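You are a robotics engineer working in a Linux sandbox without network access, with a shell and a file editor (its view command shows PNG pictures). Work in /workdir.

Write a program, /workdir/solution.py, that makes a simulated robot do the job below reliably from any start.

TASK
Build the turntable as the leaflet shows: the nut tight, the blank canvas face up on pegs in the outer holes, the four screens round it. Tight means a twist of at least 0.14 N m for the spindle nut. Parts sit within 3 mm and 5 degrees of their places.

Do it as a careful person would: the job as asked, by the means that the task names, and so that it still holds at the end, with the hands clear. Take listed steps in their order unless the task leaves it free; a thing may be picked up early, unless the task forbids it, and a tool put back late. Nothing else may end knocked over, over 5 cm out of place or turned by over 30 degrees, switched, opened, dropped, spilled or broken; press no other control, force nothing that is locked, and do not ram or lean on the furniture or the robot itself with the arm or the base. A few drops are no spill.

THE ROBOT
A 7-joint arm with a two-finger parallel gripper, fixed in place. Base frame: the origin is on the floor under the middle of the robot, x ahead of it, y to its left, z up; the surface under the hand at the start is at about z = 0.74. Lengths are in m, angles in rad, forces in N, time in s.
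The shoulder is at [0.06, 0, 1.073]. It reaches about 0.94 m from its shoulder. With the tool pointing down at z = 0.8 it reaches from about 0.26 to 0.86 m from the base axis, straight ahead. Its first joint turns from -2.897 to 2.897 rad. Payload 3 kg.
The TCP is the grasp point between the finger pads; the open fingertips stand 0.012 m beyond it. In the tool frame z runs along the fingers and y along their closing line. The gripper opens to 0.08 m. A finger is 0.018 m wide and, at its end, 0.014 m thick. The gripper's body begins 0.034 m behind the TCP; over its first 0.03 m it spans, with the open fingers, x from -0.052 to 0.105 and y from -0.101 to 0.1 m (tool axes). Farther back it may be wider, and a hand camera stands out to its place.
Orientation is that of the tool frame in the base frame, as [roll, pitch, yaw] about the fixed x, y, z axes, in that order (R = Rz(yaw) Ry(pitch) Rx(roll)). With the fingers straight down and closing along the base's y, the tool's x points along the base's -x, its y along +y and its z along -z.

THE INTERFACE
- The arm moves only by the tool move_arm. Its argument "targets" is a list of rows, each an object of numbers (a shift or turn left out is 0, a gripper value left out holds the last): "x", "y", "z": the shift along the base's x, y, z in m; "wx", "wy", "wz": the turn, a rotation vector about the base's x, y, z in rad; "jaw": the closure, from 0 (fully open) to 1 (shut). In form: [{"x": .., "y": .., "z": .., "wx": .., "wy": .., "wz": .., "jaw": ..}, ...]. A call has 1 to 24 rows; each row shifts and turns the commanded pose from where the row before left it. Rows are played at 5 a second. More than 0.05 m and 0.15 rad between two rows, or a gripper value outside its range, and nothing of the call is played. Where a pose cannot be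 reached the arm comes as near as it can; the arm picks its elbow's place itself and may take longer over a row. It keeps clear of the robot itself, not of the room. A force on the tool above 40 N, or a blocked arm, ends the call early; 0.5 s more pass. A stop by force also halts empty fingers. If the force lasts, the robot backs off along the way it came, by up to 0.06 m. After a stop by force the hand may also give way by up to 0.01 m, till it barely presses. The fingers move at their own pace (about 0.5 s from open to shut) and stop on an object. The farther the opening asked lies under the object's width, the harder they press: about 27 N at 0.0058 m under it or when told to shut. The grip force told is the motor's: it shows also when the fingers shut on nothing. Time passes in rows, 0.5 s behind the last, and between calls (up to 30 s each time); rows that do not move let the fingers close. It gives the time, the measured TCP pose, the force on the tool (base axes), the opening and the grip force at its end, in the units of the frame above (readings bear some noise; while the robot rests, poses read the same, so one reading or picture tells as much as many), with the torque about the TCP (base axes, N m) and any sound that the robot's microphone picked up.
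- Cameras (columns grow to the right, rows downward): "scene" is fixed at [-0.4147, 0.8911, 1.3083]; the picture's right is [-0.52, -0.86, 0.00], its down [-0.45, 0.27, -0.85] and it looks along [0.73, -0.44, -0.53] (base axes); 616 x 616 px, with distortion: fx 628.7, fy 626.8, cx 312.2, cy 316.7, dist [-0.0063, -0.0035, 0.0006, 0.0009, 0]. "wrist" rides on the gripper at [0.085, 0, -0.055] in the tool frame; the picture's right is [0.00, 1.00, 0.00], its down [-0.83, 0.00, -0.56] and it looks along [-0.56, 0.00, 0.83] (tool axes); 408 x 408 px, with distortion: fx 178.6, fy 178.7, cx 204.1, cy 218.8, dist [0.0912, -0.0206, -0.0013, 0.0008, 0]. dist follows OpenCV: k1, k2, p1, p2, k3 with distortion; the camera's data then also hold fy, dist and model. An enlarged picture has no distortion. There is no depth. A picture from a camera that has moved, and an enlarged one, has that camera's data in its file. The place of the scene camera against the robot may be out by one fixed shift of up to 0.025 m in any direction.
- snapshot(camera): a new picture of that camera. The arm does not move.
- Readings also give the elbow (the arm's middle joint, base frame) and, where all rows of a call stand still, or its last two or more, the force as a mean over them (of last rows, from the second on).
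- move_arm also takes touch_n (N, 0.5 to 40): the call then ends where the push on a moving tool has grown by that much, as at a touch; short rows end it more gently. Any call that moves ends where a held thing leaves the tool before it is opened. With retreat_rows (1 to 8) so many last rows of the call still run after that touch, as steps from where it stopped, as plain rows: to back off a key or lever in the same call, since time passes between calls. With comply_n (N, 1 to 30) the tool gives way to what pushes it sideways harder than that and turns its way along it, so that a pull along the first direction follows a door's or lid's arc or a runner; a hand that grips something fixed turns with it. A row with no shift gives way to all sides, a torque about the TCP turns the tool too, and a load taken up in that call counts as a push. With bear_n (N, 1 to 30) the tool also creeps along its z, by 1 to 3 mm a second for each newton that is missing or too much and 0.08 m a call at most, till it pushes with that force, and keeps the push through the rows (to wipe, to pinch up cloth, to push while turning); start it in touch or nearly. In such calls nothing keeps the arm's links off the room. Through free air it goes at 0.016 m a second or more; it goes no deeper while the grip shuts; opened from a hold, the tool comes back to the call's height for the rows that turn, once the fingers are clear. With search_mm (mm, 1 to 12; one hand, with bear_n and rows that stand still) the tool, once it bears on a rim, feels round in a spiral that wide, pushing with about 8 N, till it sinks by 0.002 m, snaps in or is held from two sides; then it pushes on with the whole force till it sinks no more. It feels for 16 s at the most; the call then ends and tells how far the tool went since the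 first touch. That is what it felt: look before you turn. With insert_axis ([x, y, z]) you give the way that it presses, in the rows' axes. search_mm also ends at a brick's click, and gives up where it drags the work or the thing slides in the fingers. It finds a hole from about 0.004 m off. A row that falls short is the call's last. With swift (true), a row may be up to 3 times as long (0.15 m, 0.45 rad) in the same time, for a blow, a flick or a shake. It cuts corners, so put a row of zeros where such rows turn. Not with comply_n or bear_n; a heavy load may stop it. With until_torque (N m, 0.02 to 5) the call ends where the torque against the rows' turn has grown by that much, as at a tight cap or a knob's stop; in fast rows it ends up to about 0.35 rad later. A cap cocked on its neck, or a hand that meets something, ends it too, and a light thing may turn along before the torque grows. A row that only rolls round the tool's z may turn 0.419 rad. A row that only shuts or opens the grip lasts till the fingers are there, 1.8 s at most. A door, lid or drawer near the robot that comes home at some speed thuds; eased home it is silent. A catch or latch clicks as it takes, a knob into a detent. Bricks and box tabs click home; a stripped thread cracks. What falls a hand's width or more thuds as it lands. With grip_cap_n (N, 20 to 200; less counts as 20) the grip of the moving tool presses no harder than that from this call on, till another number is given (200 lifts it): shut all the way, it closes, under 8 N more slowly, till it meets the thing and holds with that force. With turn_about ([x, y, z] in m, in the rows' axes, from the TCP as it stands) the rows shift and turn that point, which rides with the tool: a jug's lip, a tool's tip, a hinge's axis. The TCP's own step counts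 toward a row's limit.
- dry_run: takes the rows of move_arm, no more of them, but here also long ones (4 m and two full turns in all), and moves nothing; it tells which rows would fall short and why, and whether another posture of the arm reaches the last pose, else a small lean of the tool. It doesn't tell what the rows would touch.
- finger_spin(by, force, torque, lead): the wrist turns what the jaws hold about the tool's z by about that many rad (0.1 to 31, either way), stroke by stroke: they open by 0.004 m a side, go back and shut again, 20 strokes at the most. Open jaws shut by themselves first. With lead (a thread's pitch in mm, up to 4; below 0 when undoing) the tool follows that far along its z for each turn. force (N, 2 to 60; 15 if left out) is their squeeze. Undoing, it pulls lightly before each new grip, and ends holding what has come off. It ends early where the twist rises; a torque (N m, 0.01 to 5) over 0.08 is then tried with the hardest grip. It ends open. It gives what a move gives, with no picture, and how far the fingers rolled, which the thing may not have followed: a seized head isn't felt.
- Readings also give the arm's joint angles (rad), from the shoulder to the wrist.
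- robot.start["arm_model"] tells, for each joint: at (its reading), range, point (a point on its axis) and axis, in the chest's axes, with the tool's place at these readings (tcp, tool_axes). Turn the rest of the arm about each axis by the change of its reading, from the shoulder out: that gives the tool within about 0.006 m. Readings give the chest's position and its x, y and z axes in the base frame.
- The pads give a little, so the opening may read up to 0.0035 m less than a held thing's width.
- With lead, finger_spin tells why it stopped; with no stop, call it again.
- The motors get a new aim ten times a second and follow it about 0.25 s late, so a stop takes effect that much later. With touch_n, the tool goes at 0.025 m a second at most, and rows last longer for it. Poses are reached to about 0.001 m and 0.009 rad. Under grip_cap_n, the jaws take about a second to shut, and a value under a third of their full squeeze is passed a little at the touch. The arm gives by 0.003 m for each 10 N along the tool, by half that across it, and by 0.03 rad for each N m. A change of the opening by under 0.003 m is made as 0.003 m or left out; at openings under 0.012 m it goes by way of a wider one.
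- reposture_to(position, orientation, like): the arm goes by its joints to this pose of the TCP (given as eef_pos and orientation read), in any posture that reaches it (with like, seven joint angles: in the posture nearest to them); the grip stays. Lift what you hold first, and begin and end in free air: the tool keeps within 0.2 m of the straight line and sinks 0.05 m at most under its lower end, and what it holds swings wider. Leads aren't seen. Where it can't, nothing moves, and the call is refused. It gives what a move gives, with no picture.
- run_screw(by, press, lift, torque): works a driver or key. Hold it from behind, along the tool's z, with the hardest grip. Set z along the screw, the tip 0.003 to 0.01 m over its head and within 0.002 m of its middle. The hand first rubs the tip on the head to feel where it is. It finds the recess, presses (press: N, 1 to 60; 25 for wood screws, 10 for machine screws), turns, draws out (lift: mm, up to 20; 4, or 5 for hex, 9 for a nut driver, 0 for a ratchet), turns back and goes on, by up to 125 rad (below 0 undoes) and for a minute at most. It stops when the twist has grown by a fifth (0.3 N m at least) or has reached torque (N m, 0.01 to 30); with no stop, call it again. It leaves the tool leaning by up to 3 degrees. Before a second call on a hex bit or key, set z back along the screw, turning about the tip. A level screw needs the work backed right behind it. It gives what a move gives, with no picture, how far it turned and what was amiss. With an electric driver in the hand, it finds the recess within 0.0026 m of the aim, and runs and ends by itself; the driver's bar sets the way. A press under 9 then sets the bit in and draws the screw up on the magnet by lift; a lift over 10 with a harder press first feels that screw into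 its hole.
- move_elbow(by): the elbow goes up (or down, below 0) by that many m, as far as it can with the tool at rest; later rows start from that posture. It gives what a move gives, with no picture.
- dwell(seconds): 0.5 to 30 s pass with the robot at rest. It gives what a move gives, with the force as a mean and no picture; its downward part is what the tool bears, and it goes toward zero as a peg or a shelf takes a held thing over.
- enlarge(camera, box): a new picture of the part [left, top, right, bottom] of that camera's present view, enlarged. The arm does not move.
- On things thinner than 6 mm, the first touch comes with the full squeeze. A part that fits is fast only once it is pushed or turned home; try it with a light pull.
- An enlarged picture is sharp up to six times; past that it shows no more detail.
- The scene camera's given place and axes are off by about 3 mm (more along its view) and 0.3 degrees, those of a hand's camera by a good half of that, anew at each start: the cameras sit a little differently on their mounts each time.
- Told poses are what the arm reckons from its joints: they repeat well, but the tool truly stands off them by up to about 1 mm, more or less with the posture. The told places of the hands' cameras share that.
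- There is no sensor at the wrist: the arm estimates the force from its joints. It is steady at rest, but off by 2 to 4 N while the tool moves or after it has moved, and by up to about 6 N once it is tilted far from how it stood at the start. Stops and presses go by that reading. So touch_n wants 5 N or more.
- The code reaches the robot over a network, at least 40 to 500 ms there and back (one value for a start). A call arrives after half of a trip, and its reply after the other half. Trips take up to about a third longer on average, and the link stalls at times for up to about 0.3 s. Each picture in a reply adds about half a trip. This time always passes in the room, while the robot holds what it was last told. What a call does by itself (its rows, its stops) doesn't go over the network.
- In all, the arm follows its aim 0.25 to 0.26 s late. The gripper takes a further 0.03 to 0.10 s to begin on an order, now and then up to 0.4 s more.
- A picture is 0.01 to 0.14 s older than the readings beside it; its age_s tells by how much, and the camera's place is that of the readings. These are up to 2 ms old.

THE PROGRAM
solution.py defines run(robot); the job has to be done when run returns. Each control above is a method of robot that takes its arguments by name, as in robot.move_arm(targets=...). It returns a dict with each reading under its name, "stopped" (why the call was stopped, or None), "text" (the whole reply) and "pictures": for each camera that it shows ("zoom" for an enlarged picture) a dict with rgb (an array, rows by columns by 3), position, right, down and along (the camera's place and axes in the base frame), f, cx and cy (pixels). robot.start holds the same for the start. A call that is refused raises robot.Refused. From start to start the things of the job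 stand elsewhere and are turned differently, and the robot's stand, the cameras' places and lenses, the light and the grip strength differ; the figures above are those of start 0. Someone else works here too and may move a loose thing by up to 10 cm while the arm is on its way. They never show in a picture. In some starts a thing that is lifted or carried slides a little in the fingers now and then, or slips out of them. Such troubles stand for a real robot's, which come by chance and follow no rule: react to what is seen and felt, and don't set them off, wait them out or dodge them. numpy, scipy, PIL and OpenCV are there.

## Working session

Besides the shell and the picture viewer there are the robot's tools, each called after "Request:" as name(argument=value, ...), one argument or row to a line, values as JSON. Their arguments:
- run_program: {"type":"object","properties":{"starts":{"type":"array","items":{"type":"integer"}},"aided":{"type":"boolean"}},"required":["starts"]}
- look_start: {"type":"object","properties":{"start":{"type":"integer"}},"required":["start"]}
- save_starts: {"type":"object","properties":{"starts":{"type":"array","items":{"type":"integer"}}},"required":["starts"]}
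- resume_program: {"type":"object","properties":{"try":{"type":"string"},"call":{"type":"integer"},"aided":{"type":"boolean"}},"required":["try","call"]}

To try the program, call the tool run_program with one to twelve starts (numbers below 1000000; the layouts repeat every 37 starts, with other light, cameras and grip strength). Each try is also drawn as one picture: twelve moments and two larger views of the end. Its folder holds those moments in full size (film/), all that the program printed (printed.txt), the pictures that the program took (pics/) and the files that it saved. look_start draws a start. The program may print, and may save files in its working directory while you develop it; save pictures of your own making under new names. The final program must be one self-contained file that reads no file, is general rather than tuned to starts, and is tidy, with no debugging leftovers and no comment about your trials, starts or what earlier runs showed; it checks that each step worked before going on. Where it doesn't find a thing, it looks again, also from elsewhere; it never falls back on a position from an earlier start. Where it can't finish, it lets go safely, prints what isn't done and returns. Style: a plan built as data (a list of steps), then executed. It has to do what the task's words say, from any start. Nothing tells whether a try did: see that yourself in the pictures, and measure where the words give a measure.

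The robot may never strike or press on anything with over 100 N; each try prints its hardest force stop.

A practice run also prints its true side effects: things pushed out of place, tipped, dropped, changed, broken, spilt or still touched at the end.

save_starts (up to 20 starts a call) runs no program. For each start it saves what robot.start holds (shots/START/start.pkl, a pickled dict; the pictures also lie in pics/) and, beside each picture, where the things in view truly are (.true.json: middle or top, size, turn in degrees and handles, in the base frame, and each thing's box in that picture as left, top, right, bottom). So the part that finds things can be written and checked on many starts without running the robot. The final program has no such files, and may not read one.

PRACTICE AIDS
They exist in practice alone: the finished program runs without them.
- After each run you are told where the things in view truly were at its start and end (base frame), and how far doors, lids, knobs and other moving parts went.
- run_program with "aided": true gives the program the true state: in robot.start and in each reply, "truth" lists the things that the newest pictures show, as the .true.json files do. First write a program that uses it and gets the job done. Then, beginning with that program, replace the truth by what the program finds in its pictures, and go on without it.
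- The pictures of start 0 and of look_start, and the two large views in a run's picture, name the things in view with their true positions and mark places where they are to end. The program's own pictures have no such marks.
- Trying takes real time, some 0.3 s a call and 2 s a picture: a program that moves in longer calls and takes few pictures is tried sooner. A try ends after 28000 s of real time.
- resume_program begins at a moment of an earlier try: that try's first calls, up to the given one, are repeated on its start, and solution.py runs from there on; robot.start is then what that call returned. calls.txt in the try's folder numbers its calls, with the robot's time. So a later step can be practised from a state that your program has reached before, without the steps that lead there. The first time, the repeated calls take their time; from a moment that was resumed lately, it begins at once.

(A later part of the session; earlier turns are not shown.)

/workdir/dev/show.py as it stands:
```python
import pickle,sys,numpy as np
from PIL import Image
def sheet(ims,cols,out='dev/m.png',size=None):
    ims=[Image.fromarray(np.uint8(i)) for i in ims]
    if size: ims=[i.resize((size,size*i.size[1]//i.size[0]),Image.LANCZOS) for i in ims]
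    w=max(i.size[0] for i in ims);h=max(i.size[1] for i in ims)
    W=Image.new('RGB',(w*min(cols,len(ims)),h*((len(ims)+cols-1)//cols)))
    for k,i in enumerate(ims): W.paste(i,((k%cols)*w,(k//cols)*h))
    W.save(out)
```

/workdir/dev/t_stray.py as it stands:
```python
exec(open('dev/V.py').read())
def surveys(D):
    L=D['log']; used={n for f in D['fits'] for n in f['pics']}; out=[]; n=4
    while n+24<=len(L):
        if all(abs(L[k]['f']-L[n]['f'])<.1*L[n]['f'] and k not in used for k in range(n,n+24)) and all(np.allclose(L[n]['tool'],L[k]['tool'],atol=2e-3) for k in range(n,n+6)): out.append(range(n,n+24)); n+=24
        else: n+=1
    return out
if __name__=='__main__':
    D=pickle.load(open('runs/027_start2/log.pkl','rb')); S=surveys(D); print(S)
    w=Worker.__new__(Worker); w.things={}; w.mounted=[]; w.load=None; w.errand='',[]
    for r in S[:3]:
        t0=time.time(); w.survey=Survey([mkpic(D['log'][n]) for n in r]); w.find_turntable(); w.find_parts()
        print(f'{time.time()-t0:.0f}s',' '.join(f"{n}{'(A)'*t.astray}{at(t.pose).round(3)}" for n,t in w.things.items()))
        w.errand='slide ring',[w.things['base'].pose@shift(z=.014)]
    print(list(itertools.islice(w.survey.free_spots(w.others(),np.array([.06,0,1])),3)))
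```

```bash
cd /workdir; cat src/j_screens.py src/z_run.py src/e_arm.py; cat dev/hook.py
```

```text
# ---------------------------------------------------------------- the screens

BASE_SLOTS = [turn(z=k * np.pi / 2) @ shift(0, 124.2 * MM, 14 * MM) for k in range(4)]
POST_HEIGHT = 50 * MM


def board_warmth(pose, picture):
    """The screens look alike from slot to slot; the wood under them tells where the rack ends."""
    board = carry(pose, box(np.arange(-70, 71, 5), np.arange(-60, 61, 5), (0,)))
    red, _, blue = sample(picture.rgb, picture.project(board)[None])[0].T
    return np.log((red + 3) / (blue + 3)).mean()


class ScreenSetter(CanvasLayer):
    """Takes the screens from their rack to the slots of the base."""

    def find_screens(self):
        """Tells the screens in the rack apart, from close above it."""
        rack = self.need("rack")
        self.visit(*[rack.pose @ turn(z=a) @ pointing_down((x, 0, 0.2), 0) for a in (0, np.pi) for x in (-0.05, -0.1)])
        picture = self.arm.picture(corners(self.things.pop("rack")), 0.04)
        rack.pose = max((rack.pose @ shift(y=y * MM) for y in (-32, 0, 32)), key=lambda pose: board_warmth(pose, picture))
        snap(rack, [picture], (), 12 * MM, 3 * DEG, blur=3.5)
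        if fit_resting(rack, [picture], leeway(rack), ()) < 0.3:
            raise Trouble("the rack is not where it was")
        self.things["rack"] = replace(rack, shape=RACK)
        self.things.update({name: Thing(name, SCREEN, rack.pose @ slot) for name, slot in zip(SCREENS, RACK_SLOTS)})

    def aim_at_slot(self, seat):
        base = self.things["base"]
        relative = inv(base.pose) @ seat

        def aim(pictures):
            posts = carry(base.pose @ relative, grid((-0.124, 0.124), (0,), (0, POST_HEIGHT)))
            pictures += [self.picture(posts, 0.02), self.picture(posts[:2], 0.02)]
            self.locate(base, pictures, np.r_[1.5 * MM, 1.5 * MM, 0.4 * MM, 0, 0, 0.005],
                        3 * MM * (len(pictures) == 2))
            return base.pose @ relative
        return aim

    def set_screen(self, name):
        """Lowers a screen into free slots; one that left the fingers over its slots is only looked at."""
        base, screen = self.things["base"], self.need(name)
        standing = [at(self.things[other].pose) for other in SCREENS if other in self.mounted]
        seats = [base.pose @ slot for slot in BASE_SLOTS]
        seats = [seat for seat in seats if all(np.linalg.norm(at(seat) - other) > 0.05 for other in standing)]
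        home = self.things["rack"].pose @ RACK_SLOTS[SCREENS.index(name)]
        below = min([home, *seats], key=lambda seat: np.linalg.norm((at(seat) - at(screen.pose))[:2]))
        if self.load or below is home:
            screen.pose = home @ shift(np.clip(carry(inv(home), at(screen.pose))[0], -0.02, 0.02))
            stance = self.fetch(screen, seats)
            aim = self.aim_at_slot(stance.pose)
            self.release(self.seat(stance, POST_HEIGHT + 4 * MM, aim, beyond=8 * MM, short=12 * MM))
            self.arm.go(shift(*0.5 * (at(base.pose) - at(screen.pose))[:2], 0.04) @ self.arm.tool)
        else:
            screen.pose = below
            self.look_down(0.25)
        self.confirm(screen, play=2.5 * MM, within=5 * MM)

    def inspect(self):
        """Looks once more at the canvas and the screens, and takes the hand away."""
        self.arm.jaws(0.08)
        self.look_down(0.3)
        wrong = [name for name in ("canvas", *SCREENS)
                 if not self.sits(self.things[name], self.things[name].pose, play=2.5 * MM, within=5 * MM)]
        if wrong:
            raise Trouble("not seen in place: " + ", ".join(wrong))


PLAN = [
    ("measure the camera", Builder.measure_camera, {}),
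    ("find the parts", Builder.find_all, {}),
    ("measure the base", Builder.measure_base, {}),
    ("slide ring on the spindle", Builder.thread_on, dict(name="slide ring", height=14 * MM, drop=19 * MM)),
    ("hub on the ring", Builder.thread_on, dict(name="hub", height=26 * MM)),
    ("yellow arm in the hub", Builder.thread_on, dict(name="yellow arm", height=40 * MM, guide="hub", quarters=(0, 1))),
    ("orange arm across it", Builder.thread_on, dict(name="orange arm", height=40 * MM, guide="yellow arm", quarters=(1,))),
    ("collar on the cross", Builder.thread_on, dict(name="collar", height=54 * MM)),
    ("nut tight", Builder.tighten_nut, dict(torque=0.2)),
    ("measure the base after the nut", Builder.measure_base, {}),
    *[(f"peg {k} in an outer hole", Builder.insert_peg, {}) for k in (1, 2, 3, 4)],
    ("cross square to the base", Builder.square_cross, {}),
    ("canvas on the pegs", CanvasLayer.lay_canvas, {}),
    ("canvas between the cones", CanvasLayer.centre_canvas, {}),
    ("cross still square", Builder.square_cross, {}),
    ("find the screens", ScreenSetter.find_screens, {}),
    *[(f"{name} in its slots", ScreenSetter.set_screen, dict(name=name)) for name in SCREENS],
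    ("last look", ScreenSetter.inspect, {}),
]
ATTEMPTS = 5


def run(robot):
    builder = ScreenSetter(robot)
    for index, (title, step, arguments) in enumerate(PLAN):
        for attempt in range(ATTEMPTS):
            try:
                if attempt:
                    builder.recover(attempt - 1)
                step(builder, **arguments)
                break
            except builder.failures as trouble:
                print(f"{title}: {trouble}")
        else:
            builder.let_go()
            print("Not done: " + "; ".join(title for title, _, _ in PLAN[index:]))
            return


# ---------------------------------------------------------------- the arm

class Chain:
    """The arm's kinematics, for many postures at a time."""

    def __init__(self, start):
        model, chest = start["arm_model"], from_axes(*start["chest axes"], start["chest position"])
        self.zero, (self.low, self.high) = np.array(model["at"]), np.transpose(model["range"])
        self.points, self.axes = carry(chest, model["point"]), unit(model["axis"] @ chest[:3, :3].T)
        self.home = chest @ from_axes(*model["tool_axes"], model["tcp"])
        self.skew = np.array([np.cross(np.eye(3), axis) for axis in self.axes])
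        self.shoulder = self.points[0]

    def forward(self, q):
        """The tool's poses, and a point and the axis of each joint."""
        angle = (np.atleast_2d(q) - self.zero)[..., None, None]
        links = np.tile(np.eye(4), (len(angle), 7, 1, 1))
        links[..., :3, :3] += np.sin(angle) * self.skew + (1 - np.cos(angle)) * (self.skew @ self.skew)
        links[..., :3, 3] = self.points - (links[..., :3, :3] @ self.points[..., None])[..., 0]
        for k in range(1, 7):
            links[:, k] = links[:, k - 1] @ links[:, k]
        points = (links[..., :3, :3] @ self.points[..., None])[..., 0] + links[..., :3, 3]
        return links[:, -1] @ self.home, points, (links[..., :3, :3] @ self.axes[..., None])[..., 0]

    def strain(self, q):
        """Grows near the joints' limits, with the arm stretched and with the elbow swung out."""
        off = (2 * q - self.low - self.high) / (self.high - self.low)
        return (off ** 8).sum(-1) * 2 + 0.25 * q[..., 2] ** 2 + 3 * np.maximum(0.95 - q[..., 3], 0) ** 2

    def solve(self, targets, seeds, rounds=40, relax=True):
        """Postures that reach the targets, found from the seeds; rows of NaN where there is none."""
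        q = np.array(seeds, float, ndmin=2)
        targets = np.broadcast_to(targets, (len(q), 4, 4))
        for k in range(rounds):
            tool, points, axes = self.forward(q)
            wrong = Rotation.from_matrix(targets[:, :3, :3] @ tool[:, :3, :3].transpose(0, 2, 1)).as_rotvec()
            error = np.c_[targets[:, :3, 3] - tool[:, :3, 3], 0.3 * wrong]
            ways = np.concatenate([np.cross(axes, tool[:, None, :3, 3] - points), 0.3 * axes], 2)
            back = ways @ np.linalg.inv(ways.transpose(0, 2, 1) @ ways + 2e-4 * np.eye(6))
            step = (back @ error[..., None])[..., 0]
            if relax and k < rounds - 8:
                ease = np.clip((self.strain(q)[:, None] - self.strain(q[:, None] + 0.01 * np.eye(7))) * 25, -0.2, 0.2)
                step += ease - (back @ (ease[:, None] @ ways).transpose(0, 2, 1))[..., 0]
            step *= np.minimum(1, 0.4 / (np.abs(step).max(1, keepdims=True) + 1e-9))
            q = np.clip(q + step, self.low + 0.07, self.high - 0.07)
        q[(np.linalg.norm(error, axis=1) > 0.5 * MM) | (q[:, 3] < 0.6)] = np.nan
        return q

    def postures(self, target, near):
        """The different postures that reach the target, the easiest first."""
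        wrist = carry(target, (0, 0, -0.2)) - self.shoulder
        facing = np.arctan2(wrist[1], wrist[0])
        seeds = [(facing, 0.3, 0, 1.9, roll, 1.3, spin) for roll in (-1.6, 0, 1.6) for spin in (-2.9, -0.8, 1.3)]
        q = self.solve(target, [near, *seeds])
        q = q[~np.isnan(q[:, 0]) & (np.abs(q[:, 2]) < 1.3)]
        q = q[np.argsort(self.strain(q) + 0.03 * np.abs(q - near).sum(1))]
        return [a for k, a in enumerate(q) if all(np.abs(a - b).max() > 0.6 for b in q[:k])]


def tool_pose(reply):
    T = shift(*reply["eef_pos"])
    T[:3, :3] = Rotation.from_euler("xyz", reply["orientation"]).as_matrix()
    return T


def row(a, b, share=1.0):
    """The row that leads a share of the way from pose a to pose b."""
    step = share * np.r_[at(b) - at(a), untwist(b @ inv(a))[3:]]
    return dict(zip(("x", "y", "z", "wx", "wy", "wz"), step.tolist()))


def closure(opening):
    return float(np.clip(1 - opening / 0.08, 0, 1))


class Arm:
    """Moves and pictures; every move starts from the measured pose, with rise added to its told height."""

    def __init__(self, robot):
        self.robot, self.chain, self.reply = robot, Chain(robot.start), robot.start
        self.tool, self.rise = tool_pose(robot.start), 0.0
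        self.lens = robot.snapshot(camera="wrist")["pictures"]["wrist"]
        self.mount, self.error = inv(self.tool) @ camera_pose(self.lens), np.eye(4)

    @property
    def joints(self):
        return np.array(self.reply["joint angles"])

    @property
    def width(self):
        return self.reply["width"]

    def note(self, reply):
        self.reply, self.tool = reply, shift(z=self.rise) @ tool_pose(reply)
        return reply["stopped"]

    def correct_height(self, change):
        self.rise += change
        self.tool = shift(z=change) @ self.tool

    def play(self, rows, **options):
        """Plays rows; tells why they were cut short, if they were."""
        for first in range(0, len(rows), 24):
            stopped = self.note(self.robot.move_arm(targets=rows[first:first + 24], **options))
            if stopped:
                return stopped
        return None

    def rows(self, poses, speed):
        """Rows that lead from the present pose through the poses, in straight lines."""
        rows = []
        for a, b in zip([self.tool, *poses], poses):
            length = max(np.linalg.norm(at(b) - at(a)), np.linalg.norm(untwist(b @ inv(a))[3:]) / 3)
            count = 1 + int(length * 5 / speed)
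            rows += [row(a, b, 1 / count)] * count
        return rows

    def move(self, *poses, speed=0.12, **options):
        return self.play([*self.rows(poses, speed), {}], **options)

    def follow(self, way, **options):
        """Moves through (pose, opening) pairs that lie close together, with the jaws in step."""
        poses = [self.tool, *[pose for pose, _ in way]]
        rows = [{**row(a, b), "jaw": closure(opening)} for a, (b, opening) in zip(poses, way)]
        stopped = self.play([*rows, {}], **options)
        if stopped:
            raise Trouble("a move ended early: " + stopped)

    def go(self, target, within=3 * MM, **options):
        """Moves through free air to the target, and takes out what the joints' friction leaves."""
        for _ in range(5):
            off = untwist(inv(self.tool) @ target)
            if np.linalg.norm(off[:3]) < within and np.linalg.norm(off[3:]) < 0.003 + 6 * within:
                return
            slight = np.linalg.norm(off[:3]) < 1.5 * MM and np.linalg.norm(off[3:]) < 0.015
            stopped = self.move(self.tool @ twist(0.6 * off) if slight else target, **options)
            if stopped:
                raise Trouble("a move ended early: " + stopped)
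        if np.linalg.norm(at(self.tool) - at(target)) > max(within, 4 * MM):
            raise Trouble("the hand does not get to its place")

    def swing(self, posture):
        """Goes to the posture along a straight line in the joints' space."""
        start = self.joints
        for share in np.linspace(0, 1, 2 + int(np.abs(posture - start).max() / 1.2))[1:]:
            q = start + share * (posture - start)
            T = self.chain.forward(q)[0][0]
            try:
                stopped = self.note(self.robot.reposture_to(
                    position=at(T).tolist(), orientation=Rotation.from_matrix(T[:3, :3]).as_euler("xyz").tolist(),
                    like=q.tolist()))
            except self.robot.Refused:
                between = self.chain.forward(np.linspace(self.joints, q, 9)[1:])[0]
                stopped = self.move(*between, speed=0.2)
            if stopped:
                raise Trouble("a move ended early: " + stopped)

    def jaws(self, opening, **options):
        self.play([{"jaw": closure(opening)}] * 2, **options)

    def crop(self, middle, size):
        """An enlarged picture of a square of the wrist camera's view."""
        full = len(self.lens["rgb"])
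        size = int(np.clip(size, full / 6, full))
        left, top = np.clip(np.subtract(middle, size / 2), 0, full - size).astype(int).tolist()
        data = self.robot.enlarge(camera="wrist", box=[left, top, left + size, top + size])["pictures"]["zoom"]
        self.tool = shift(z=self.rise) @ camera_pose(data) @ inv(self.mount)
        return Picture(data, self.tool, self.mount, self.width, self.error)

    def picture(self, points, margin=8 * MM):
        """A picture, enlarged as far as it still shows the points."""
        local = carry(inv(self.tool @ self.error @ self.mount), (np.reshape(points, (-1, 1, 3))
                      + margin * np.r_[np.eye(3), -np.eye(3)]).reshape(-1, 3))
        rays = np.clip(local[:, :2] / np.maximum(local[:, 2:], 1e-3), -1.3, 1.3)
        squared = (rays ** 2).sum(1, keepdims=True)
        bend = 1 + self.lens["dist"][0] * squared + self.lens["dist"][1] * squared ** 2
        pixels = np.clip(self.lens["f"] * rays * bend + (self.lens["cx"], self.lens["cy"]), 0, len(self.lens["rgb"]))
        return self.crop((pixels.min(0) + pixels.max(0)) / 2, np.ptp(pixels, axis=0).max())

    def finger_pictures(self):
        pictures = []
        for opening in (0.03, 0.08):
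            self.jaws(opening)
            self.play([{}])
            pictures += [self.picture(carry(self.tool, (0, side * (opening / 2 + 0.006), 0.002)), 0.02) for side in (-1, 1)]
        return pictures

    def tiles(self):
        """Enlarged pictures that together show all in front of the fingers."""
        third = len(self.lens["rgb"]) / 3
        return [self.crop(middle, third) for middle in grid((0.5, 1.5, 2.5), (0.5, 1.4)) * third]


# ---- development hook
import pickle, time, traceback, sys
LOG = []; FITS = []; TAG = ['']; EXTRA = {}; TRACE = []; LAST = {}
def rss():
    import resource; return resource.getrusage(resource.RUSAGE_SELF).ru_maxrss // 1024
def trace(*a): TRACE.append(f"{LAST.get('t',0):6.1f} c{LAST.get('n',0)} " + ' '.join(str(x) for x in a))
class Spy:
    def __init__(s, r): s.r = r; s.start = r.start; s.Refused = r.Refused
    def __getattr__(s, n):
        def call(**k):
            r = getattr(s.r, n)(**k); LAST['n'] = LAST.get('n', 0) + 1; LAST['t'] = r.get('time_s', LAST.get('t', 0))
            if r.get('truth'): LAST['truth'] = r['truth']
            odd = {a: b for a, b in r.items() if b and a not in ('time_s','eef_pos','orientation','force','torque','width','finger_force','joint angles','elbow','chest position','chest axes','text','pictures','truth','mean force','mean torque','stops so far') and not a.startswith(('joints allow','stopped in row'))}
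            if odd.get('stopped'): odd['stopped'] = odd['stopped'][:60]
            if odd: trace('   ', n, odd, 'tcp', np.round(r.get('eef_pos', 0), 4), 'F', r.get('force'), 'w', r.get('width'))
            return r
        return call
_crop = Arm.crop
def _logged(self, middle, size):
    p = _crop(self, middle, size); p.n = len(LOG); p.truth = LAST.get('truth')
    LOG.append(dict(rgb=cv2.imencode('.png', np.uint8(p.rgb))[1], f=p.f, centre=p.centre, tool=p.tool, mount=p.mount, opening=p.opening, error=self.error, q=self.joints, tag=TAG[0], truth=p.truth))
    return p
Arm.crop = _logged
_fit = fit
def fit(thing, pictures, spread, others=(), axes=None, **k):
    before = thing.pose; sh = _fit(thing, pictures, spread, others, axes, **k)
    who = sys._getframe(1).f_code.co_name
    if who == 'fit_resting': who = sys._getframe(2).f_code.co_name
    if who not in ('settle', 'find_in_hand'): report(who, thing, before, pictures, sh, others, axes)
    return sh
_fih = find_in_hand
def find_in_hand(thing, picture):
    before = thing.pose; sh = _fih(thing, picture); report('see_load', thing, before, [picture], sh, (), picture.tool); return sh
def report(who, thing, before, pictures, sh, others, axes):
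    if 1:
        who = sys._getframe(4).f_code.co_name if who == 'locate' else who
        W = LAST['b'].things.get(thing.name); ref = W.pose if W is not None and W is not thing else before
        if who == 'see_load': ref = pictures[-1].tool @ inv(LAST['b'].load.grip.pose)
        F = axes if who == 'see_load' else moved_to(axes if axes is not None else np.eye(4), at(ref)); d = untwist(inv(F) @ thing.pose @ inv(ref) @ F)
        tr = ''
        if pictures[-1].truth:
            c = carry(thing.pose, (thing.shape.corners.min(0) + thing.shape.corners.max(0)) / 2)
            t = min(pictures[-1].truth, key=lambda t: np.linalg.norm(c - t['centre']))
            if thing.name != 'spindle': tr = f"| true-est {((t['centre'] - c) * 1e3).round(1)} tilt {t['tilt']}"
        trace(f'{who} {thing.name} p{pictures[-1].n} sh {sh:.2f} d', (d[:3] * 1e3).round(1), (d[3:] / DEG).round(1), 'at', at(thing.pose).round(4), tr)
        FITS.append(dict(who=who, solids=thing.shape.solids if thing.name == 'canvas' else None, name=thing.name, pose=thing.pose, ref=ref, pics=[p.n for p in pictures], share=sh, others=[(t.name, t.pose) for t in others]))
def _wrap(cls, name, after=None):
    f = getattr(cls, name)
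    def g(self, *a, **k):
        LAST['b'] = self; TAG[0] = name
        try: r = f(self, *a, **k)
        except Trouble as e: trace('!!', name, e); raise
        if after: trace(name, after(self, r, *a, **k))
        return r
    setattr(cls, name, g)
_wrap(Worker, '__init__')
_wrap(Worker, 'look_over_table', lambda b, r, *a: ' '.join(f"{n}{'(L)' * int(lies(t))}{'(A)' * int(t.astray)}{at(t.pose)[:3 if t.astray else 2].round(3)}" for n, t in b.things.items() if n not in b.mounted))
_wrap(Worker, 'lower', lambda b, r, *a, **k: f'left {r*1e3:.1f}')
_wrap(Worker, 'take', lambda b, r, t, g, s: f'{t.name} lean {np.arctan2(-g.pose[2,0],-g.pose[2,2])/DEG:.0f} cost {s.cost:.1f} w {b.arm.width} F {b.arm.reply["finger_force"]}')
_wrap(CanvasLayer, 'take_canvas', lambda b, *a: f'w {b.arm.width} F {b.arm.reply["finger_force"]}')
for _n in ('travel', 'release', 'move_aside'): _wrap(Worker, _n)
_wrap(CanvasLayer, 'nudge', lambda b, *a: f'F {b.arm.reply["force"]}')
_ft = Worker.follow_turn
def _follow(self, picture, *a):
    y = yaw_of(self.things['hub'].pose) if 'hub' in self.mounted else None; _ft(self, picture, *a)
    if y is not None:
        t = [t['yaw'] for t in picture.truth or [] if t['name'] in ('yellow arm' if 'yellow arm' in self.mounted else 'hub')]; z = yaw_of(self.things['hub'].pose)
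        trace(f"follow p{picture.n} by {wrap(z - y) / DEG:.1f} off base {wrap(z - yaw_of(self.things['base'].pose), np.pi / 2) / DEG:.1f} err {wrap(t[0] * DEG - z, np.pi / 2) / DEG if t else 0:.1f}")
Worker.follow_turn = _follow
_run = run
def run(robot):
    np.set_printoptions(precision=4, suppress=True, linewidth=170)
    t0 = time.process_time()
    import faulthandler; faulthandler.enable(open('fault.txt', 'w'))
    try: _run(Spy(robot))
    except BaseException: trace(traceback.format_exc()); print(traceback.format_exc()[-600:])
    finally:
        trace('cpu', time.process_time() - t0, 'rss', rss())
        b = LAST['b']
        pickle.dump(dict(log=LOG, fits=FITS, things=[(n, t.pose) for n, t in b.things.items()], mounted=b.mounted, **EXTRA), open('log.pkl', 'wb')); open('trace.txt', 'w').write('\n'.join(TRACE) + '\n')
_print = print
def print(*a):
    if sys.exc_info()[0] is ValueError: trace('ValueError', traceback.format_exc())
    _print(*a)
```

```bash
cd /workdir; ls; ls -d */036* 2>/dev/null | head; cat dev/fits.py; grep -n "canvas\|follow\|nudge" $(ls -d */036_start102)/trace.txt | tail -80 | cut -c1-190
```

```text
__pycache__
dev
pics
runs
shots
solution.py
src
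start0
runs/036_start100
runs/036_start101
runs/036_start102
runs/036_start103
runs/036_start104
runs/036_start105
runs/036_start106
runs/036_start107
runs/036_start45
runs/036_start93
# usage: fits.py run pic... : draws the fits that used these pictures last
exec(open('dev/V.py').read())
D=pickle.load(open(glob.glob(f'runs/{sys.argv[1]}/log.pkl')[0],'rb')); ims=[]
SH=lambda n:{'spindle':SPINDLE,'stand':STAND,'screen':SCREEN,'rack':RACK}.get(n.rstrip(' 1234')) or kind_of(n).shape
for n in map(int,sys.argv[2:]):
    p=mkpic(D['log'][n]); F=[f for f in D['fits'] if f['pics'][-1]==n] or [f for f in D['fits'] if n in f['pics']]
    im=draw(p,[Thing(f['name'],Shape(*f['solids']) if f.get('solids') else SH(f['name']),f['pose']) for f in F],[Thing(a,SH(a),b) for f in F[:1] for a,b in f['others']] if len(F)==1 else [],gain=1.2)
    cv2.putText(im,f"{n} "+' '.join(f"{f['name']} {f['share']:.2f}" for f in F[:2]),(8,28),0,.9,(255,255,0),2); ims.append(im)
sheet(ims,min(4,len(ims)) if len(ims)!=6 else 3,size=450 if len(ims)>3 and len(ims)!=6 else 560)
1:  19.8 c41 look_over_table canvas[0.18  0.665] leaflet[0.538 0.674] holder[0.648 0.351] rack[0.062 0.783] yellow arm[0.478 0.316] hub[0.674 0.179] slide ring[0.634 0.461] nut[0.609 0.027] 
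2:  53.1 c73 look_over_table leaflet[0.538 0.674] holder[0.648 0.351] rack[0.062 0.783] stand[0.18  0.665] canvas[0.18  0.665] yellow arm[0.478 0.316] hub[0.674 0.179] slide ring[0.634 0.461
3:  77.9 c105 look_over_table leaflet[0.538 0.674] holder[0.648 0.351] rack[0.062 0.783] stand[0.18  0.665] canvas[0.18  0.665] yellow arm[0.478 0.316] orange arm[0.548 0.205] hub[0.674 0.17
17: 133.3 c160 look_over_table leaflet[0.538 0.674] holder[0.648 0.351] rack[0.062 0.783] stand[0.18  0.665] canvas[0.18  0.665] yellow arm[0.478 0.316] hub[0.674 0.179] nut[0.609 0.027] col
21: 232.6 c232 look_over_table leaflet[0.538 0.674] holder[0.648 0.351] rack[0.062 0.783] stand[0.18  0.665] canvas[0.18  0.665] yellow arm[0.478 0.316] hub[0.674 0.179] nut[0.609 0.027] col
36: 305.2 c299 look_over_table leaflet[0.538 0.674] holder[0.648 0.351] rack[0.062 0.783] stand[0.18  0.665] canvas[0.18  0.665] yellow arm[0.478 0.316] orange arm[0.548 0.205] hub[0.674 0.1
85: 436.7 c394 follow p195 by 0.0 off base 0.0 err 0.5
107: 493.2 c460 follow p212 by 0.0 off base 0.3 err 0.3
108: 493.2 c460 look_over_table leaflet[0.538 0.674] holder[0.648 0.351] rack[0.062 0.783] stand[0.18  0.665] canvas[0.18  0.665] nut[0.611 0.027] collar[0.587 0.149] peg 1[0.556 0.303] peg 
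112: 515.4 c470 follow p231 by -0.5 off base -0.2 err 0.8
123: 534.0 c487 follow p237 by 0.5 off base 0.3 err 0.3
157: 626.4 c581 follow p267 by 0.0 off base 0.2 err 0.3
158: 626.4 c581 look_over_table leaflet[0.538 0.674] holder[0.648 0.351] rack[0.062 0.783] stand[0.18  0.665] canvas[0.18  0.665] peg 1[0.556 0.304] peg 2[0.668 0.332] peg 3[0.551 0.523] peg
162: 643.4 c590 follow p280 by 0.0 off base 0.2 err 0.3
191: 873.2 c668 follow p305 by 0.0 off base 0.2 err 0.3
192: 873.2 c668 look_over_table leaflet[0.538 0.674] holder[0.648 0.351] rack[0.062 0.783] stand[0.18  0.665] canvas[0.18  0.665] peg 1[0.669 0.333] peg 2[0.551 0.523] peg 3[0.792 0.384] peg
196: 899.2 c678 follow p324 by 0.0 off base 0.2 err 0.3
207: 928.8 c700 follow p330 by 0.5 off base 0.7 err -0.2
222: 977.1 c736 follow p339 by 0.0 off base 0.8 err -0.2
237:1017.6 c766 follow p347 by -0.5 off base 0.4 err 0.1
252:1058.8 c795 follow p355 by 0.5 off base 1.1 err -0.5
259:1075.6 c811 follow p359 by 0.0 off base 0.8 err -0.3
260:1081.5 c815 sight canvas p360 sh 0.85 d [ 1.3  0.9 -0.8] [-0. -0.  0.] at [0.18   0.6666 0.7892] | true-est [-1.   0.4  0.3] tilt 0
261:1081.5 c815 sight canvas p360 sh 0.85 d [ 1.3  0.9 -0.8] [-0. -0.  0.] at [0.18   0.6666 0.7892] | true-est [-1.   0.4  0.3] tilt 0
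262:1083.1 c817 sight canvas p361 sh 0.86 d [-0.3  0.  -0.6] [-0.  -0.   0.1] at [0.1798 0.6664 0.7894] | true-est [-0.8  0.6  0.1] tilt 0
263:1083.1 c817 sight canvas p361 sh 0.86 d [-0.3  0.  -0.6] [-0.  -0.   0.1] at [0.1798 0.6664 0.7894] | true-est [-0.8  0.6  0.1] tilt 0
264:1083.1 c817 sight canvas p361 sh 0.86 d [ 0.2  0.  -0.7] [-0. -0. -0.] at [0.1799 0.6666 0.7893] | true-est [-0.9  0.4  0.2] tilt 0
265:1096.4 c823 take_canvas w 0.0122 F 32.4
266:1101.1 c827 see_load canvas p362 sh 0.77 d [-4.   0.1 -5.3] [-0.   3.4  0.1] at [0.3266 0.4751 0.8925] | true-est [ 0.4 -0.3  0.6] tilt 21
267:1101.1 c828 follow p363 by 0.0 off base 0.8 err -0.3
270:1103.5 c830 see_load canvas p364 sh 0.75 d [-0. -0.  0.] [-0. -0. -0.] at [0.3279 0.4731 0.8619] | true-est [ 0.  -0.4  0.1] tilt 21
276:1123.2 c847 follow p370 by 1.0 off base 1.8 err -0.2
277:1123.2 c848 sits canvas p371 sh 0.79 d [-0.1 -2.6  6.1] [-0.3 -0.2 89.8] at [0.3233 0.4702 0.8201] | true-est [ 2.8  3.8 -6.6] tilt 0
278:1133.2 c854 nudge F [-0.1, 0.4, -0.2]
279:1145.0 c861 nudge F [0.7, 0.8, 0.7]
280:1156.7 c868 nudge F [-0.8, 1.5, 0.7]
281:1171.1 c878 nudge F [-0.3, -1.3, -0.9]
285:1176.5 c887 follow p376 by 3.0 off base 4.8 err -3.2
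286:1176.5 c888 sits canvas p377 sh 0.85 d [ 3.5 -6.9  6.6] [-0.   0.  86.9] at [0.3275 0.4665 0.8206] | true-est [-4.5  2.5 -7.1] tilt 0
287:1196.9 c923 follow p387 by -3.0 off base 1.8 err -0.2
292:1211.2 c933 follow p406 by 177.0 off base -1.2 err 2.8
296:1218.9 c943 follow p411 by 3.0 off base 1.8 err -0.2
297:1218.9 c944 sits canvas p412 sh 0.58 d [-3.2 -5.9  2.5] [-0.1  0.1 89.8] at [0.3199 0.4671 0.8165] | true-est [ 3.1  1.9 -3. ] tilt 0
298:1228.8 c950 nudge F [0.2, 0.5, 0.3]
299:1242.1 c959 nudge F [0.9, 0.4, -0.1]
300:1253.5 c966 nudge F [0.3, 0.9, 0.5]
301:1266.3 c974 nudge F [0.7, 0.8, -1.3]
305:1271.6 c983 follow p417 by 0.5 off base 2.3 err -0.7
306:1271.6 c984 sits canvas p418 sh 0.58 d [3.8 3.2 4. ] [ 2.6  0.1 89.5] at [0.328  0.4766 0.818 ] | true-est [-6.2  1.6 -4.5] tilt 0
307:1291.3 c1019 follow p420 by 2.0 off base 4.3 err -2.7
312:1306.8 c1029 follow p447 by -2.5 off base 1.8 err -0.2
316:1314.5 c1039 follow p452 by -0.5 off base 1.3 err 0.3
317:1314.5 c1040 sits canvas p453 sh 0.61 d [-4.6  2.7  3.4] [-2.2 -0.8 90.4] at [0.3188 0.4754 0.8174] | true-est [ 3.5  2.5 -3.9] tilt 0
318:1325.2 c1046 nudge F [0.3, 1.6, 0.4]
319:1336.4 c1053 nudge F [0.2, 1.0, 0.0]
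320:1347.7 c1060 nudge F [0.0, -0.3, -0.6]
321:1359.5 c1067 nudge F [0.4, 1.0, -0.2]
325:1366.1 c1076 follow p458 by 1.0 off base 2.3 err -0.8
326:1366.1 c1077 sits canvas p459 sh 0.57 d [4.8 3.1 1. ] [-0.2 -0.1 89. ] at [0.329  0.4761 0.815 ] | true-est [-7.   1.9 -1.5] tilt 0
327:1384.7 c1112 follow p469 by -1.5 off base 0.8 err 0.7
332:1400.9 c1122 follow p488 by 0.0 off base 0.8 err 0.8
336:1408.8 c1132 follow p493 by -25.0 off base -24.2 err 25.8
337:1408.8 c1133 sits canvas p494 sh 0.26 d [-7.6 -6.8 -0.5] [-1.2 -0.3 92.8] at [0.3157 0.4659 0.8135] | true-est [ 6.5 12.   0.1] tilt 0
338:1418.6 c1139 nudge F [1.3, 0.1, -0.8]
339:1430.9 c1147 nudge F [0.0, -0.3, -1.8]
340:1443.4 c1155 nudge F [0.4, 0.9, -0.2]
341:1454.5 c1162 nudge F [0.8, 0.3, -1.1]
345:1459.9 c1171 follow p499 by 23.5 off base -0.8 err 9.3
346:1459.9 c1172 sits canvas p500 sh 0.58 d [ 6.9 -6.7 -0.6] [ 1.   0.1 89.8] at [0.3313 0.4662 0.8134] | true-est [-4.5 11.9  3.1] tilt 9
347:1480.6 c1207 follow p512 by 69.1 off base -21.7 err 30.3
352:1495.5 c1217 follow p529 by 54.9 off base 33.2 err -24.7
356:1503.1 c1227 follow p534 by 31.9 off base -25.5 err 33.7
357:1503.1 c1228 sits canvas p535 sh 0.21 d [1.7 4.2 0.8] [-0.3 -0.6 90.9] at [0.3203 0.4726 0.8148] | true-est [6.8 5.5 1.7] tilt 9
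359:1509.3 c1231 !! nudge a move ended early: stopped in row 4: the force on the tool changed by as much as was asked; the commanded pose now lies on the row's line, as far along as the tool
```

```bash
cd /workdir; cat dev/V.py; cat dev/t_survey.py; cat /tmp/t106.py
```

```text
import glob,pickle,sys,time,os,json
sys.path.insert(0,'/workdir/dev')
from show import sheet
for f in sorted(glob.glob('/workdir/src/[a-y]_*.py')): exec(compile(open(f).read(),f,'exec'))
np.set_printoptions(precision=4,suppress=True,linewidth=170)
def mkpic(e,error=None):
    p=Picture.__new__(Picture)
    p.rgb=np.float32(cv2.imdecode(e['rgb'],1)); p.f=e['f']; p.centre=e['centre']; p.tool=e['tool']; p.mount=e['mount']; p.opening=e['opening']; p._tensors={}; p.held=[]
    p.correct(e['error'] if error is None else error); p.tag=e['tag']; p.q=e['q']; return p
def load(run):
    D=pickle.load(open(glob.glob(f'/workdir/runs/{run}/log.pkl')[0],'rb')); E=D['log'][-1]['error']
    return [mkpic(e,E) for e in D['log']],D
def draw(pic,things,others=(),k=2,gain=1,crop=None):
    im=cv2.resize(np.uint8(np.clip(255*(pic.rgb/255)**(1/gain),0,255)),None,fx=k,fy=k,interpolation=cv2.INTER_CUBIC)
    for t in things:
        pts,n=outline(t,pic,others,spacing=5)
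        for u in (pic.project(pts)+.5)*k-.5: cv2.circle(im,tuple(np.int32(u*16)),14,(0,255,255),-1,cv2.LINE_AA,4)
    return im
def true_thing(t):
    n=t['name']; c=t['centre']; y=t['yaw']*DEG
    S={'turntable base':BASE,'slide ring':RING,'hub':HUB,'yellow arm':YELLOW,'orange arm':ORANGE,'brass collar':COLLAR,'spindle nut':NUT,'canvas peg':PEG,'blank canvas':CANVAS,'splash screen':SCREEN}[n]
    if n=='canvas peg': return Thing(n,S,flat(*c,y-np.pi/2)@turn(y=np.pi/2) if t['tilt']>45 else flat(*c,y))
    return Thing(n,S,flat(c[0],c[1],t['foot_top_z'][0],y))
def truths(s): return [true_thing(t) for t in json.load(open(f'/workdir/shots/{s%37}/pics/000_scene.true.json'))['things']]
# first surveys of all logs: rank of the true place, merits of true and false candidates
exec(open('dev/t_stray.py').read().split("if __name__")[0])
def first(run):
    c=f'/tmp/surv/{run}.pkl'
    if not os.path.exists(c):
        D=pickle.load(open(f'runs/{run}/log.pkl','rb')); S=surveys(D) if 'fits' in D else []
        os.makedirs('/tmp/surv',exist_ok=True)
        pickle.dump([D['log'][n] for n in S[0]] if S and S[0][0]<6 else None,open(c,'wb'))
    return pickle.load(open(c,'rb'))
if __name__=='__main__':
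  runs=[os.path.basename(os.path.dirname(f)) for pat in sys.argv[3:] for f in sorted(glob.glob(f'runs/{pat}/log.pkl'))][int(sys.argv[1])::int(sys.argv[2])]
  orig=Survey.settle; R=[]
  def settle(self,guesses,known):
    r=orig(self,guesses,known); R.append(r); return r
  Survey.settle=settle
  for run in runs:
    E=first(run)
    if not E: continue
    R.clear(); t0=time.time(); T=truths(int(run.split('start')[1]))
    w=Worker.__new__(Worker); w.things={}; w.mounted=[]; w.load=None; w.errand='',[]; w.left_at=np.zeros(3)
    w.survey=Survey([mkpic(e) for e in E]); w.find_turntable(); w.find_parts()
    def err(t): return min([np.linalg.norm(at(t.pose)-at(x.pose)) for x in T if x.shape is t.shape] or [np.linalg.norm(at(t.pose)-np.mean([at(x.pose) for x in T if x.shape is SCREEN],0)) if t.shape is FULL_RACK else 0])
    bad=[f'{n}:{err(t)*1e3:.0f}' for n,t in w.things.items() if err(t)>.005]+[n+':missing' for n in ['canvas','rack','leaflet','holder',*PARTS] if n not in w.things]
    pegs=[(m,err(t)<.006) for m,t in R if t.shape is PEG]
    ranks=[[t for m,t in R if t.name==n].index(next(t for m,t in R if t.name==n and np.allclose(t.pose,w.things[n].pose))) for n in w.things if n in PARTS+['leaflet']]
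    low=min((m,t.name) for m,t in R if t.name in w.things and t.shape is not PEG and np.allclose(t.pose,w.things[t.name].pose))
    fals=max([(m,t.name) for m,t in R if err(t)>.02 and t.shape not in (PEG,FULL_RACK)] or [(0,'')])
    L=w.things['leaflet'].pose; b=carry(inv(L),at(w.things['base'].pose))
    print(f"{run:12s} {time.time()-t0:3.0f}s peg true {min(m for m,ok in pegs if ok):.2f} false {max([m for m,ok in pegs if not ok] or [0]):.2f} ranks {''.join(map(str,ranks))} low {low[0]:.2f} {low[1][:6]} false {fals[0]:.2f} {fals[1][:6]} leaf {(b[:2]*1e3).round()} {wrap(yaw_of(L)-yaw_of(w.things['base'].pose),np.pi/2)/DEG:.0f} {[round(float(m),2) for m,t in R if t.shape is LEAFLET]}",*bad,flush=True)
exec(open('dev/t_survey.py').read().split("if __name__==")[0])
E=first('036_start106'); P=[mkpic(e) for e in E]; s=Survey(P); T=truths(106)
print([p in s.shades for p in P])
for t in T:
    pts=carry(t.pose,t.shape.skin[t.shape.skin[:,2]>t.shape.skin[:,2].mean()]*(.7,.7,1))
    v=np.concatenate([np.zeros((0,3))]+[sample(s.shades[p],p.project(pts)[None])[0][p.holds(p.project(pts))] for p in s.showing(t)])
    print(t.name,np.median(v,0).round(2))
ims=[cv2.resize(np.uint8(p.rgb),(200,200),interpolation=cv2.INTER_AREA) for p in P]
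cv2.imwrite('dev/m.png',np.vstack([np.hstack(ims[k::2]) for k in (0,1)])[...,::-1])
```

```bash
cd /workdir; OMP_NUM_THREADS=1 python dev/fits.py 036_start102 371 377 412; head -30 runs/036_start102/printed.txt | cut -c1-150
```

```text
slide ring on the spindle: a move ended early: stopped in row 4: the held thing left the tool; the commanded pose is now the measured one
slide ring on the spindle: there is no way to take the slide ring
slide ring on the spindle: a move ended early: stopped in row 4: the held thing left the tool; the commanded pose is now the measured one
orange arm across it: a move ended early: the held thing left the tool; the commanded pose is now the measured one
nut tight: the nut has left the fingers
peg 1 in an outer hole: the peg 1 is not where it was
canvas between the cones: the canvas does not sit right
canvas between the cones: the canvas does not sit right
canvas between the cones: the canvas does not sit right
canvas between the cones: the canvas does not sit right
canvas between the cones: a move ended early: stopped in row 4: the force on the tool changed by as much as was asked; the commanded pose now lies on 
Not done: canvas between the cones; cross still square; find the screens; screen 1 in its slots; screen 2 in its slots; screen 3 in its slots; screen 
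```

View /workdir/dev/m.png

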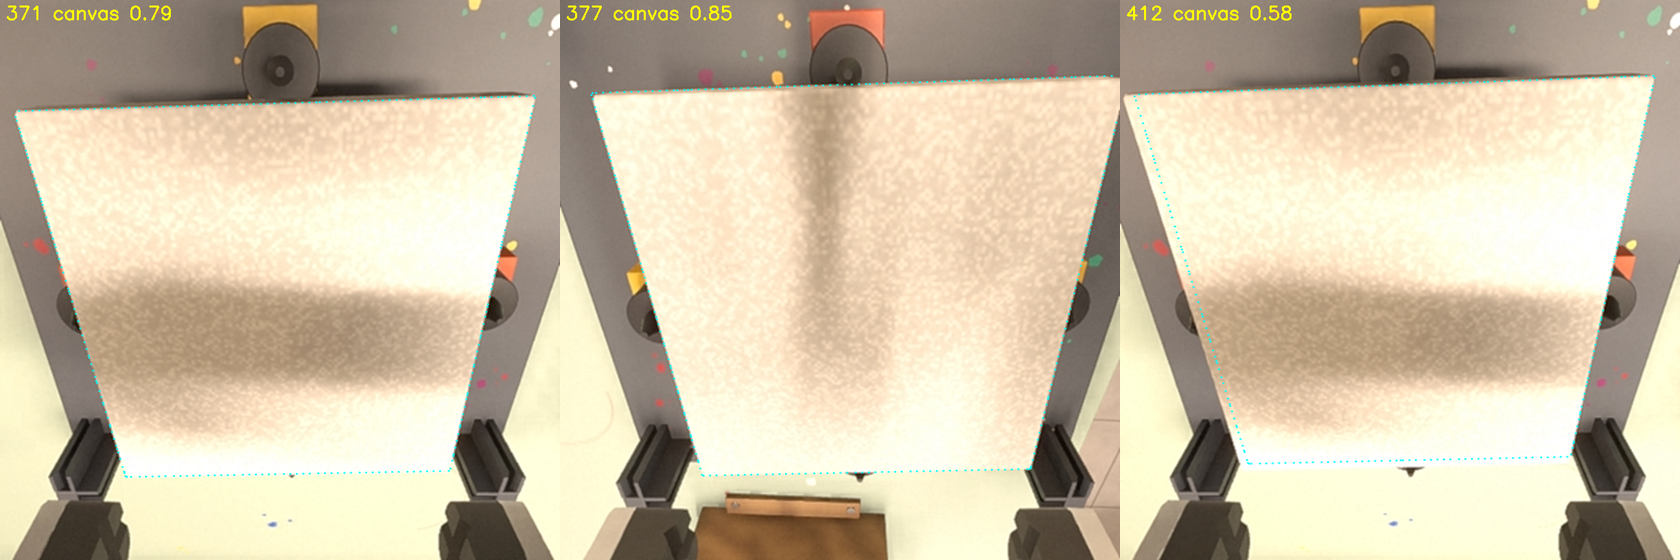

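```bash
cd /workdir; ls runs/036_start102 runs/036_start102/film; for r in runs/03[2-6]*; do [ -f $r/trace.txt ] && echo "$(basename $r) $(grep take_canvas $r/trace.txt | grep -v '!!' | awk '{print $(NF-2),$NF}' | tr '\n' ' ') | $(grep 'see_load canvas' $r/trace.txt | head -1 | sed 's/.* d \(.*\) at.*/\1/') | $(grep 'sits canvas' $r/trace.txt | head -3| sed 's/.*true-est \(.*\) tilt.*/\1/' | tr '\n' ' ')"; done
```

```text
runs/036_start102:
calls.txt
fault.txt
film
film.png
log.pkl
pics
printed.txt
solution.py
trace.txt

runs/036_start102/film:
00_0s.png
01_52s.png
02_106s.png
03_160s.png
04_224s.png
05_346s.png
06_476s.png
07_673s.png
08_996s.png
09_1164s.png
10_1360s.png
11_1513s.png
032_start43 0.0122 27.2  | [ -2.4   0.1 -10.1] [-0.2  2.7 -0.1] | [0.5 0.  0.2] [-0.  -0.2  0.4] [ 0.3 -0.4  0.2] 
032_start51 0.0125 31.8  | [-2.5  0.2 -7.1] [-0.1  2.3 -0.1] | [-0.7 -0.3  0.5] [-0.6 -0.6  0.5] [-1.1 -0.7  0.8] 
032_start63 0.0116 41.1  | [-3.7  0.2 -9.7] [-0.   2.7 -0.1] | [-0.2 -0.7  0.6] [ 0.1 -0.9  0.8] [ 0.2 -1.4  0.5] 
032_start64 0.0128 24.3  | [-2.6  0.1 -2.4] [-0.2  1.7 -0.1] | [0.4 0.4 0.2] [1.  0.6 0.3] [0.9 1.6 0.7] 
032_start65 0.0123 26.7  | [-3.3  0.2 -6.2] [-0.   1.9 -0.1] | [ 0.1 -0.5  0.3] [ 0.4 -0.2  0.3] [ 0.4 -0.2  0.7] 
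032_start66 0.0118 42.5  | [-2.6  0.1 -4. ] [-0.1  2.2 -0.1] | [ 1.  -0.5  0. ] [-0.7  0.6  0.2] [-0.2  1.   0.3] 
032_start70 0.0123 34.2  | [-2.1  0.2 -4.7] [-0.1  2.  -0.1] | [-0.1 -0.4  0.8] [0.2 0.6 0.8] [0.2 0.3 0.8] 
032_start71 0.0121 37.0  | [-1.5  0.1 -6.8] [-0.1  1.9 -0.1] | [ 0.  -0.2  0.7] [-0.8 -0.7  0.5] 
032_start72 0.0122 29.9  | [-1.5  0.2 -7.7] [-0.   2.1 -0.1] | [0.4 0.3 0.3] [0.4 0.9 0.3] [0.6 1.4 0.8] 
032_start73 0.0122 27.0  | [-1.8  0.2 -6.8] [ 0.1  1.7 -0.1] | [-0.6 -0.7  0.8] [ 0.5 -0.1  0.7] [ 0.5 -0.7  0.9] 
032_start74 0.0122 27.6  | [-3.3  0.1 -9.3] [-0.2  2.5 -0.2] | [ 0.4 -0.4  0.7] [ 0.2 -1.   0.5] [ 0.3 -1.4  0.4] 
032_start75 0.0124 32.5  | [-2.3  0.1 -8.7] [-0.1  0.9 -0.1] | [-0.1 -0.1  0.3] [ 0.3 -0.1  0.4] [ 0.5 -0.3  0.4] 
033_start76 0.0122 26.9  | [-0.4  0.1 -7.8] [-0.   1.  -0.1] | [-0.4  0.1  0.3] [ 0.1 -0.6  0.2] [ 0.5 -0.9  0.5] 
033_start77 0.0121 32.8  | [-3.3  0.2 -2.5] [-0.   2.2 -0.1] | [ 0.1  0.5 -0.1] [0.  0.7 0.4] [-0.1  0.5  0.5] 
033_start78 0.0124 26.1  | [-4.   0.1 -3.7] [-0.1  3.2 -0.1] | [0.1 0.9 0.4] [0.6 1.  0.4] [0.7 1.2 0.5] 
033_start79 0.0118 43.8  | [-1.9  0.2 -7.7] [-0.1  1.7 -0.1] | [ 0.7 -0.4  0.4] [ 1.  -0.2  0.4] [ 1.4 -0.3  0.5] 
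033_start80 0.0125 26.4  | [-1.   0.1 -6.7] [-0.1  1.6 -0.1] | [-0.   0.3  0.4] [-0.3  0.9  0.5] [-0.2  1.3  0.9] 
033_start81 0.0117 43.1  | [-3.2  0.1 -5. ] [-0.1  1.7 -0.1] | [0.1 0.4 0.2] [ 0.  -0.4  0.3] [0.1 0.3 0.5] 
033_start82 0.0127 20.3  | [-1.2  0.1 -6.9] [-0.1  1.  -0.1] | [ 0.7 -0.5  0.3] [1.3 0.  0.8] 
033_start83 0.0122 32.6  | [-1.9  0.2 -5.3] [-0.   1.2 -0.1] | [0.1 0.3 0.2] [0.3 0.7 0.3] [0.4 0.9 0.3] 
033_start84 0.0118 36.5  | [-2.3  0.2 -8. ] [ 0.1  1.7 -0.2] | [-0.4  0.3  0.3] [-0.7 -0.8  0.5] [-1.4 -0.5  0.9] 
033_start85  |  | 
033_start86 0.0118 38.8  | [-3.2  0.2 -4.5] [-0.1  3.2 -0.1] | [ 0.4 -0.7  0.3] [ 0.2 -1.4  0.2] [ 0.  -0.7  0.6] 
033_start87 0.0119 41.4  | [-1.5  0.1 -7.1] [-0.1  1.7 -0.2] | [-0.1 -0.2  0.4] [-0.2 -0.4  0.4] [-0.3 -0.8  1. ] 
034_start88 0.0125 23.7  | [ -3.1   0.1 -10.6] [-0.1  1.8 -0.2] | [-0.4 -0.7  0.3] [ 0.4 -0.1  0.4] [0.8 0.3 0.6] 
034_start89 0.0122 37.0  | [-3.4  0.3 -1.8] [-0.   2.3 -0.1] | [-1.  -0.3 -0.3] [-0.7  0.   0.5] [-1.   0.1  0.9] 
034_start90 0.0122 33.3  | [-0.9  0.2 -6.8] [ 0.2  0.9 -0.2] | [-1.3  0.5  0.6] [-0.2  0.6  0.2] [-0.3  0.6  1. ] 
034_start91 0.0117 40.7  | [-1.2  0.2 -8.5] [-0.1  1.3 -0.1] | [-0.9 -0.8  0.3] [ 0.2 -0.1  0.3] [ 0.3 -0.4  0.2] 
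034_start92 0.0122 35.0  | [-3.8  0.2 -9.3] [-0.1  2.6 -0.1] | [-1.2  1.1  0.3] [-0.4 -0.4  0.5] [-0.6 -0.5  0.8] 
034_start94 0.0122 33.6  | [-2.4  0.1 -4.7] [-0.1  2.  -0.1] | [-0.7 -0.1  0.4] [-0.4 -1.1  0.6] [ 1.6 -0.9  0. ] 
034_start95 0.0118 36.4  | [-2.   0.1 -4.3] [ 0.   1.8 -0.2] | [-1.4  0.7  0.2] [-0.5  0.4  0.3] [-0.3  0.8  0.6] 
034_start96 0.0122 25.8  | [-0.2  0.  -9.2] [-0.2  1.2 -0.2] | [-0.1 -0.3  0.3] [-0.1 -0.1  0.2] [ 0.8 -0.3  0.3] 
034_start97 0.0122 26.1  | [-2.1  0.1 -8.8] [-0.1  2.7 -0.1] | [-0.   0.   0.6] [ 0.5 -0.1  0.5] [ 0.9 -0.2  0.7] 
034_start98 0.0124 24.8  | [-4.1  0.1 -3.8] [-0.1  2.6 -0.1] | [ 0.1 -0.6  0.3] [ 0.3 -0.5  0.6] [ 0.3 -0.8  1. ] 
034_start99  |  | 
035_start99  |  | 
036_start100 0.0123 29.1  | [ -1.7   0.2 -11.8] [-0.1 -1.2 -0.1] | [1.1 0.1 0.4] [0.2 0.1 0.3] [0.3 0.2 0.3] 
036_start101 0.0122 27.7  | [-4.8  0.1 -4. ] [-0.1  2.8 -0.1] | [0.2 0.4 0.1] [0.3 0.6 0.2] [-0.   1.3  0.4] 
036_start102 0.0122 32.4  | [-4.   0.1 -5.3] [-0.   3.4  0.1] | [ 2.8  3.8 -6.6] [-4.5  2.5 -7.1] [ 3.1  1.9 -3. ] 
036_start103 0.0119 38.9  | [-0.   0.2 -7.4] [-0.   1.2 -0.1] | [ 0.3  1.  -0.2] [-0.2 -0.1 -0. ] [-0.   0.6  0.2] 
036_start104 0.012 28.6  | [-3.1  0.2 -8.5] [-0.   2.9 -0.1] | [-0.9  1.   0.4] [-0.7  0.8  0.5] [-1.1  0.7  0.6] 
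036_start105 0.0122 31.4  | [-2.   0.1 -5.2] [-0.1  2.7 -0.1] | [0.3 0.8 0.3] [-0.2  0.3  0.2] [-0.4  0.8  0.4] 
036_start106 0.012 32.0  | [-2.   0.1  0.4] [-0.   1.2  0. ] | [-0.5 -1.1  0.2] [-0.7 -0.6  0.4] 
036_start107 0.0122 27.7  | [-0.3  0.1 -6.3] [-0.1  1.6 -0.1] | [-0.4 -0.9  0.2] [-0.7 -0.7  0.2] [-0.  -0.7  0.5] 
036_start45 0.0126 20.6  | [-1.4  0.1 -7. ] [-0.1  1.1 -0.1] | [-0.2 -0.1  1. ] [0.4 0.5 1.4] 
036_start93 0.0123 31.1  | [-3.   0.2 -3.8] [-0.   2.4 -0.1] | [ 0.6 -0.2  0.3] [ 0.8 -0.1  0.4] [ 0.7 -0.4  0.9] 
```

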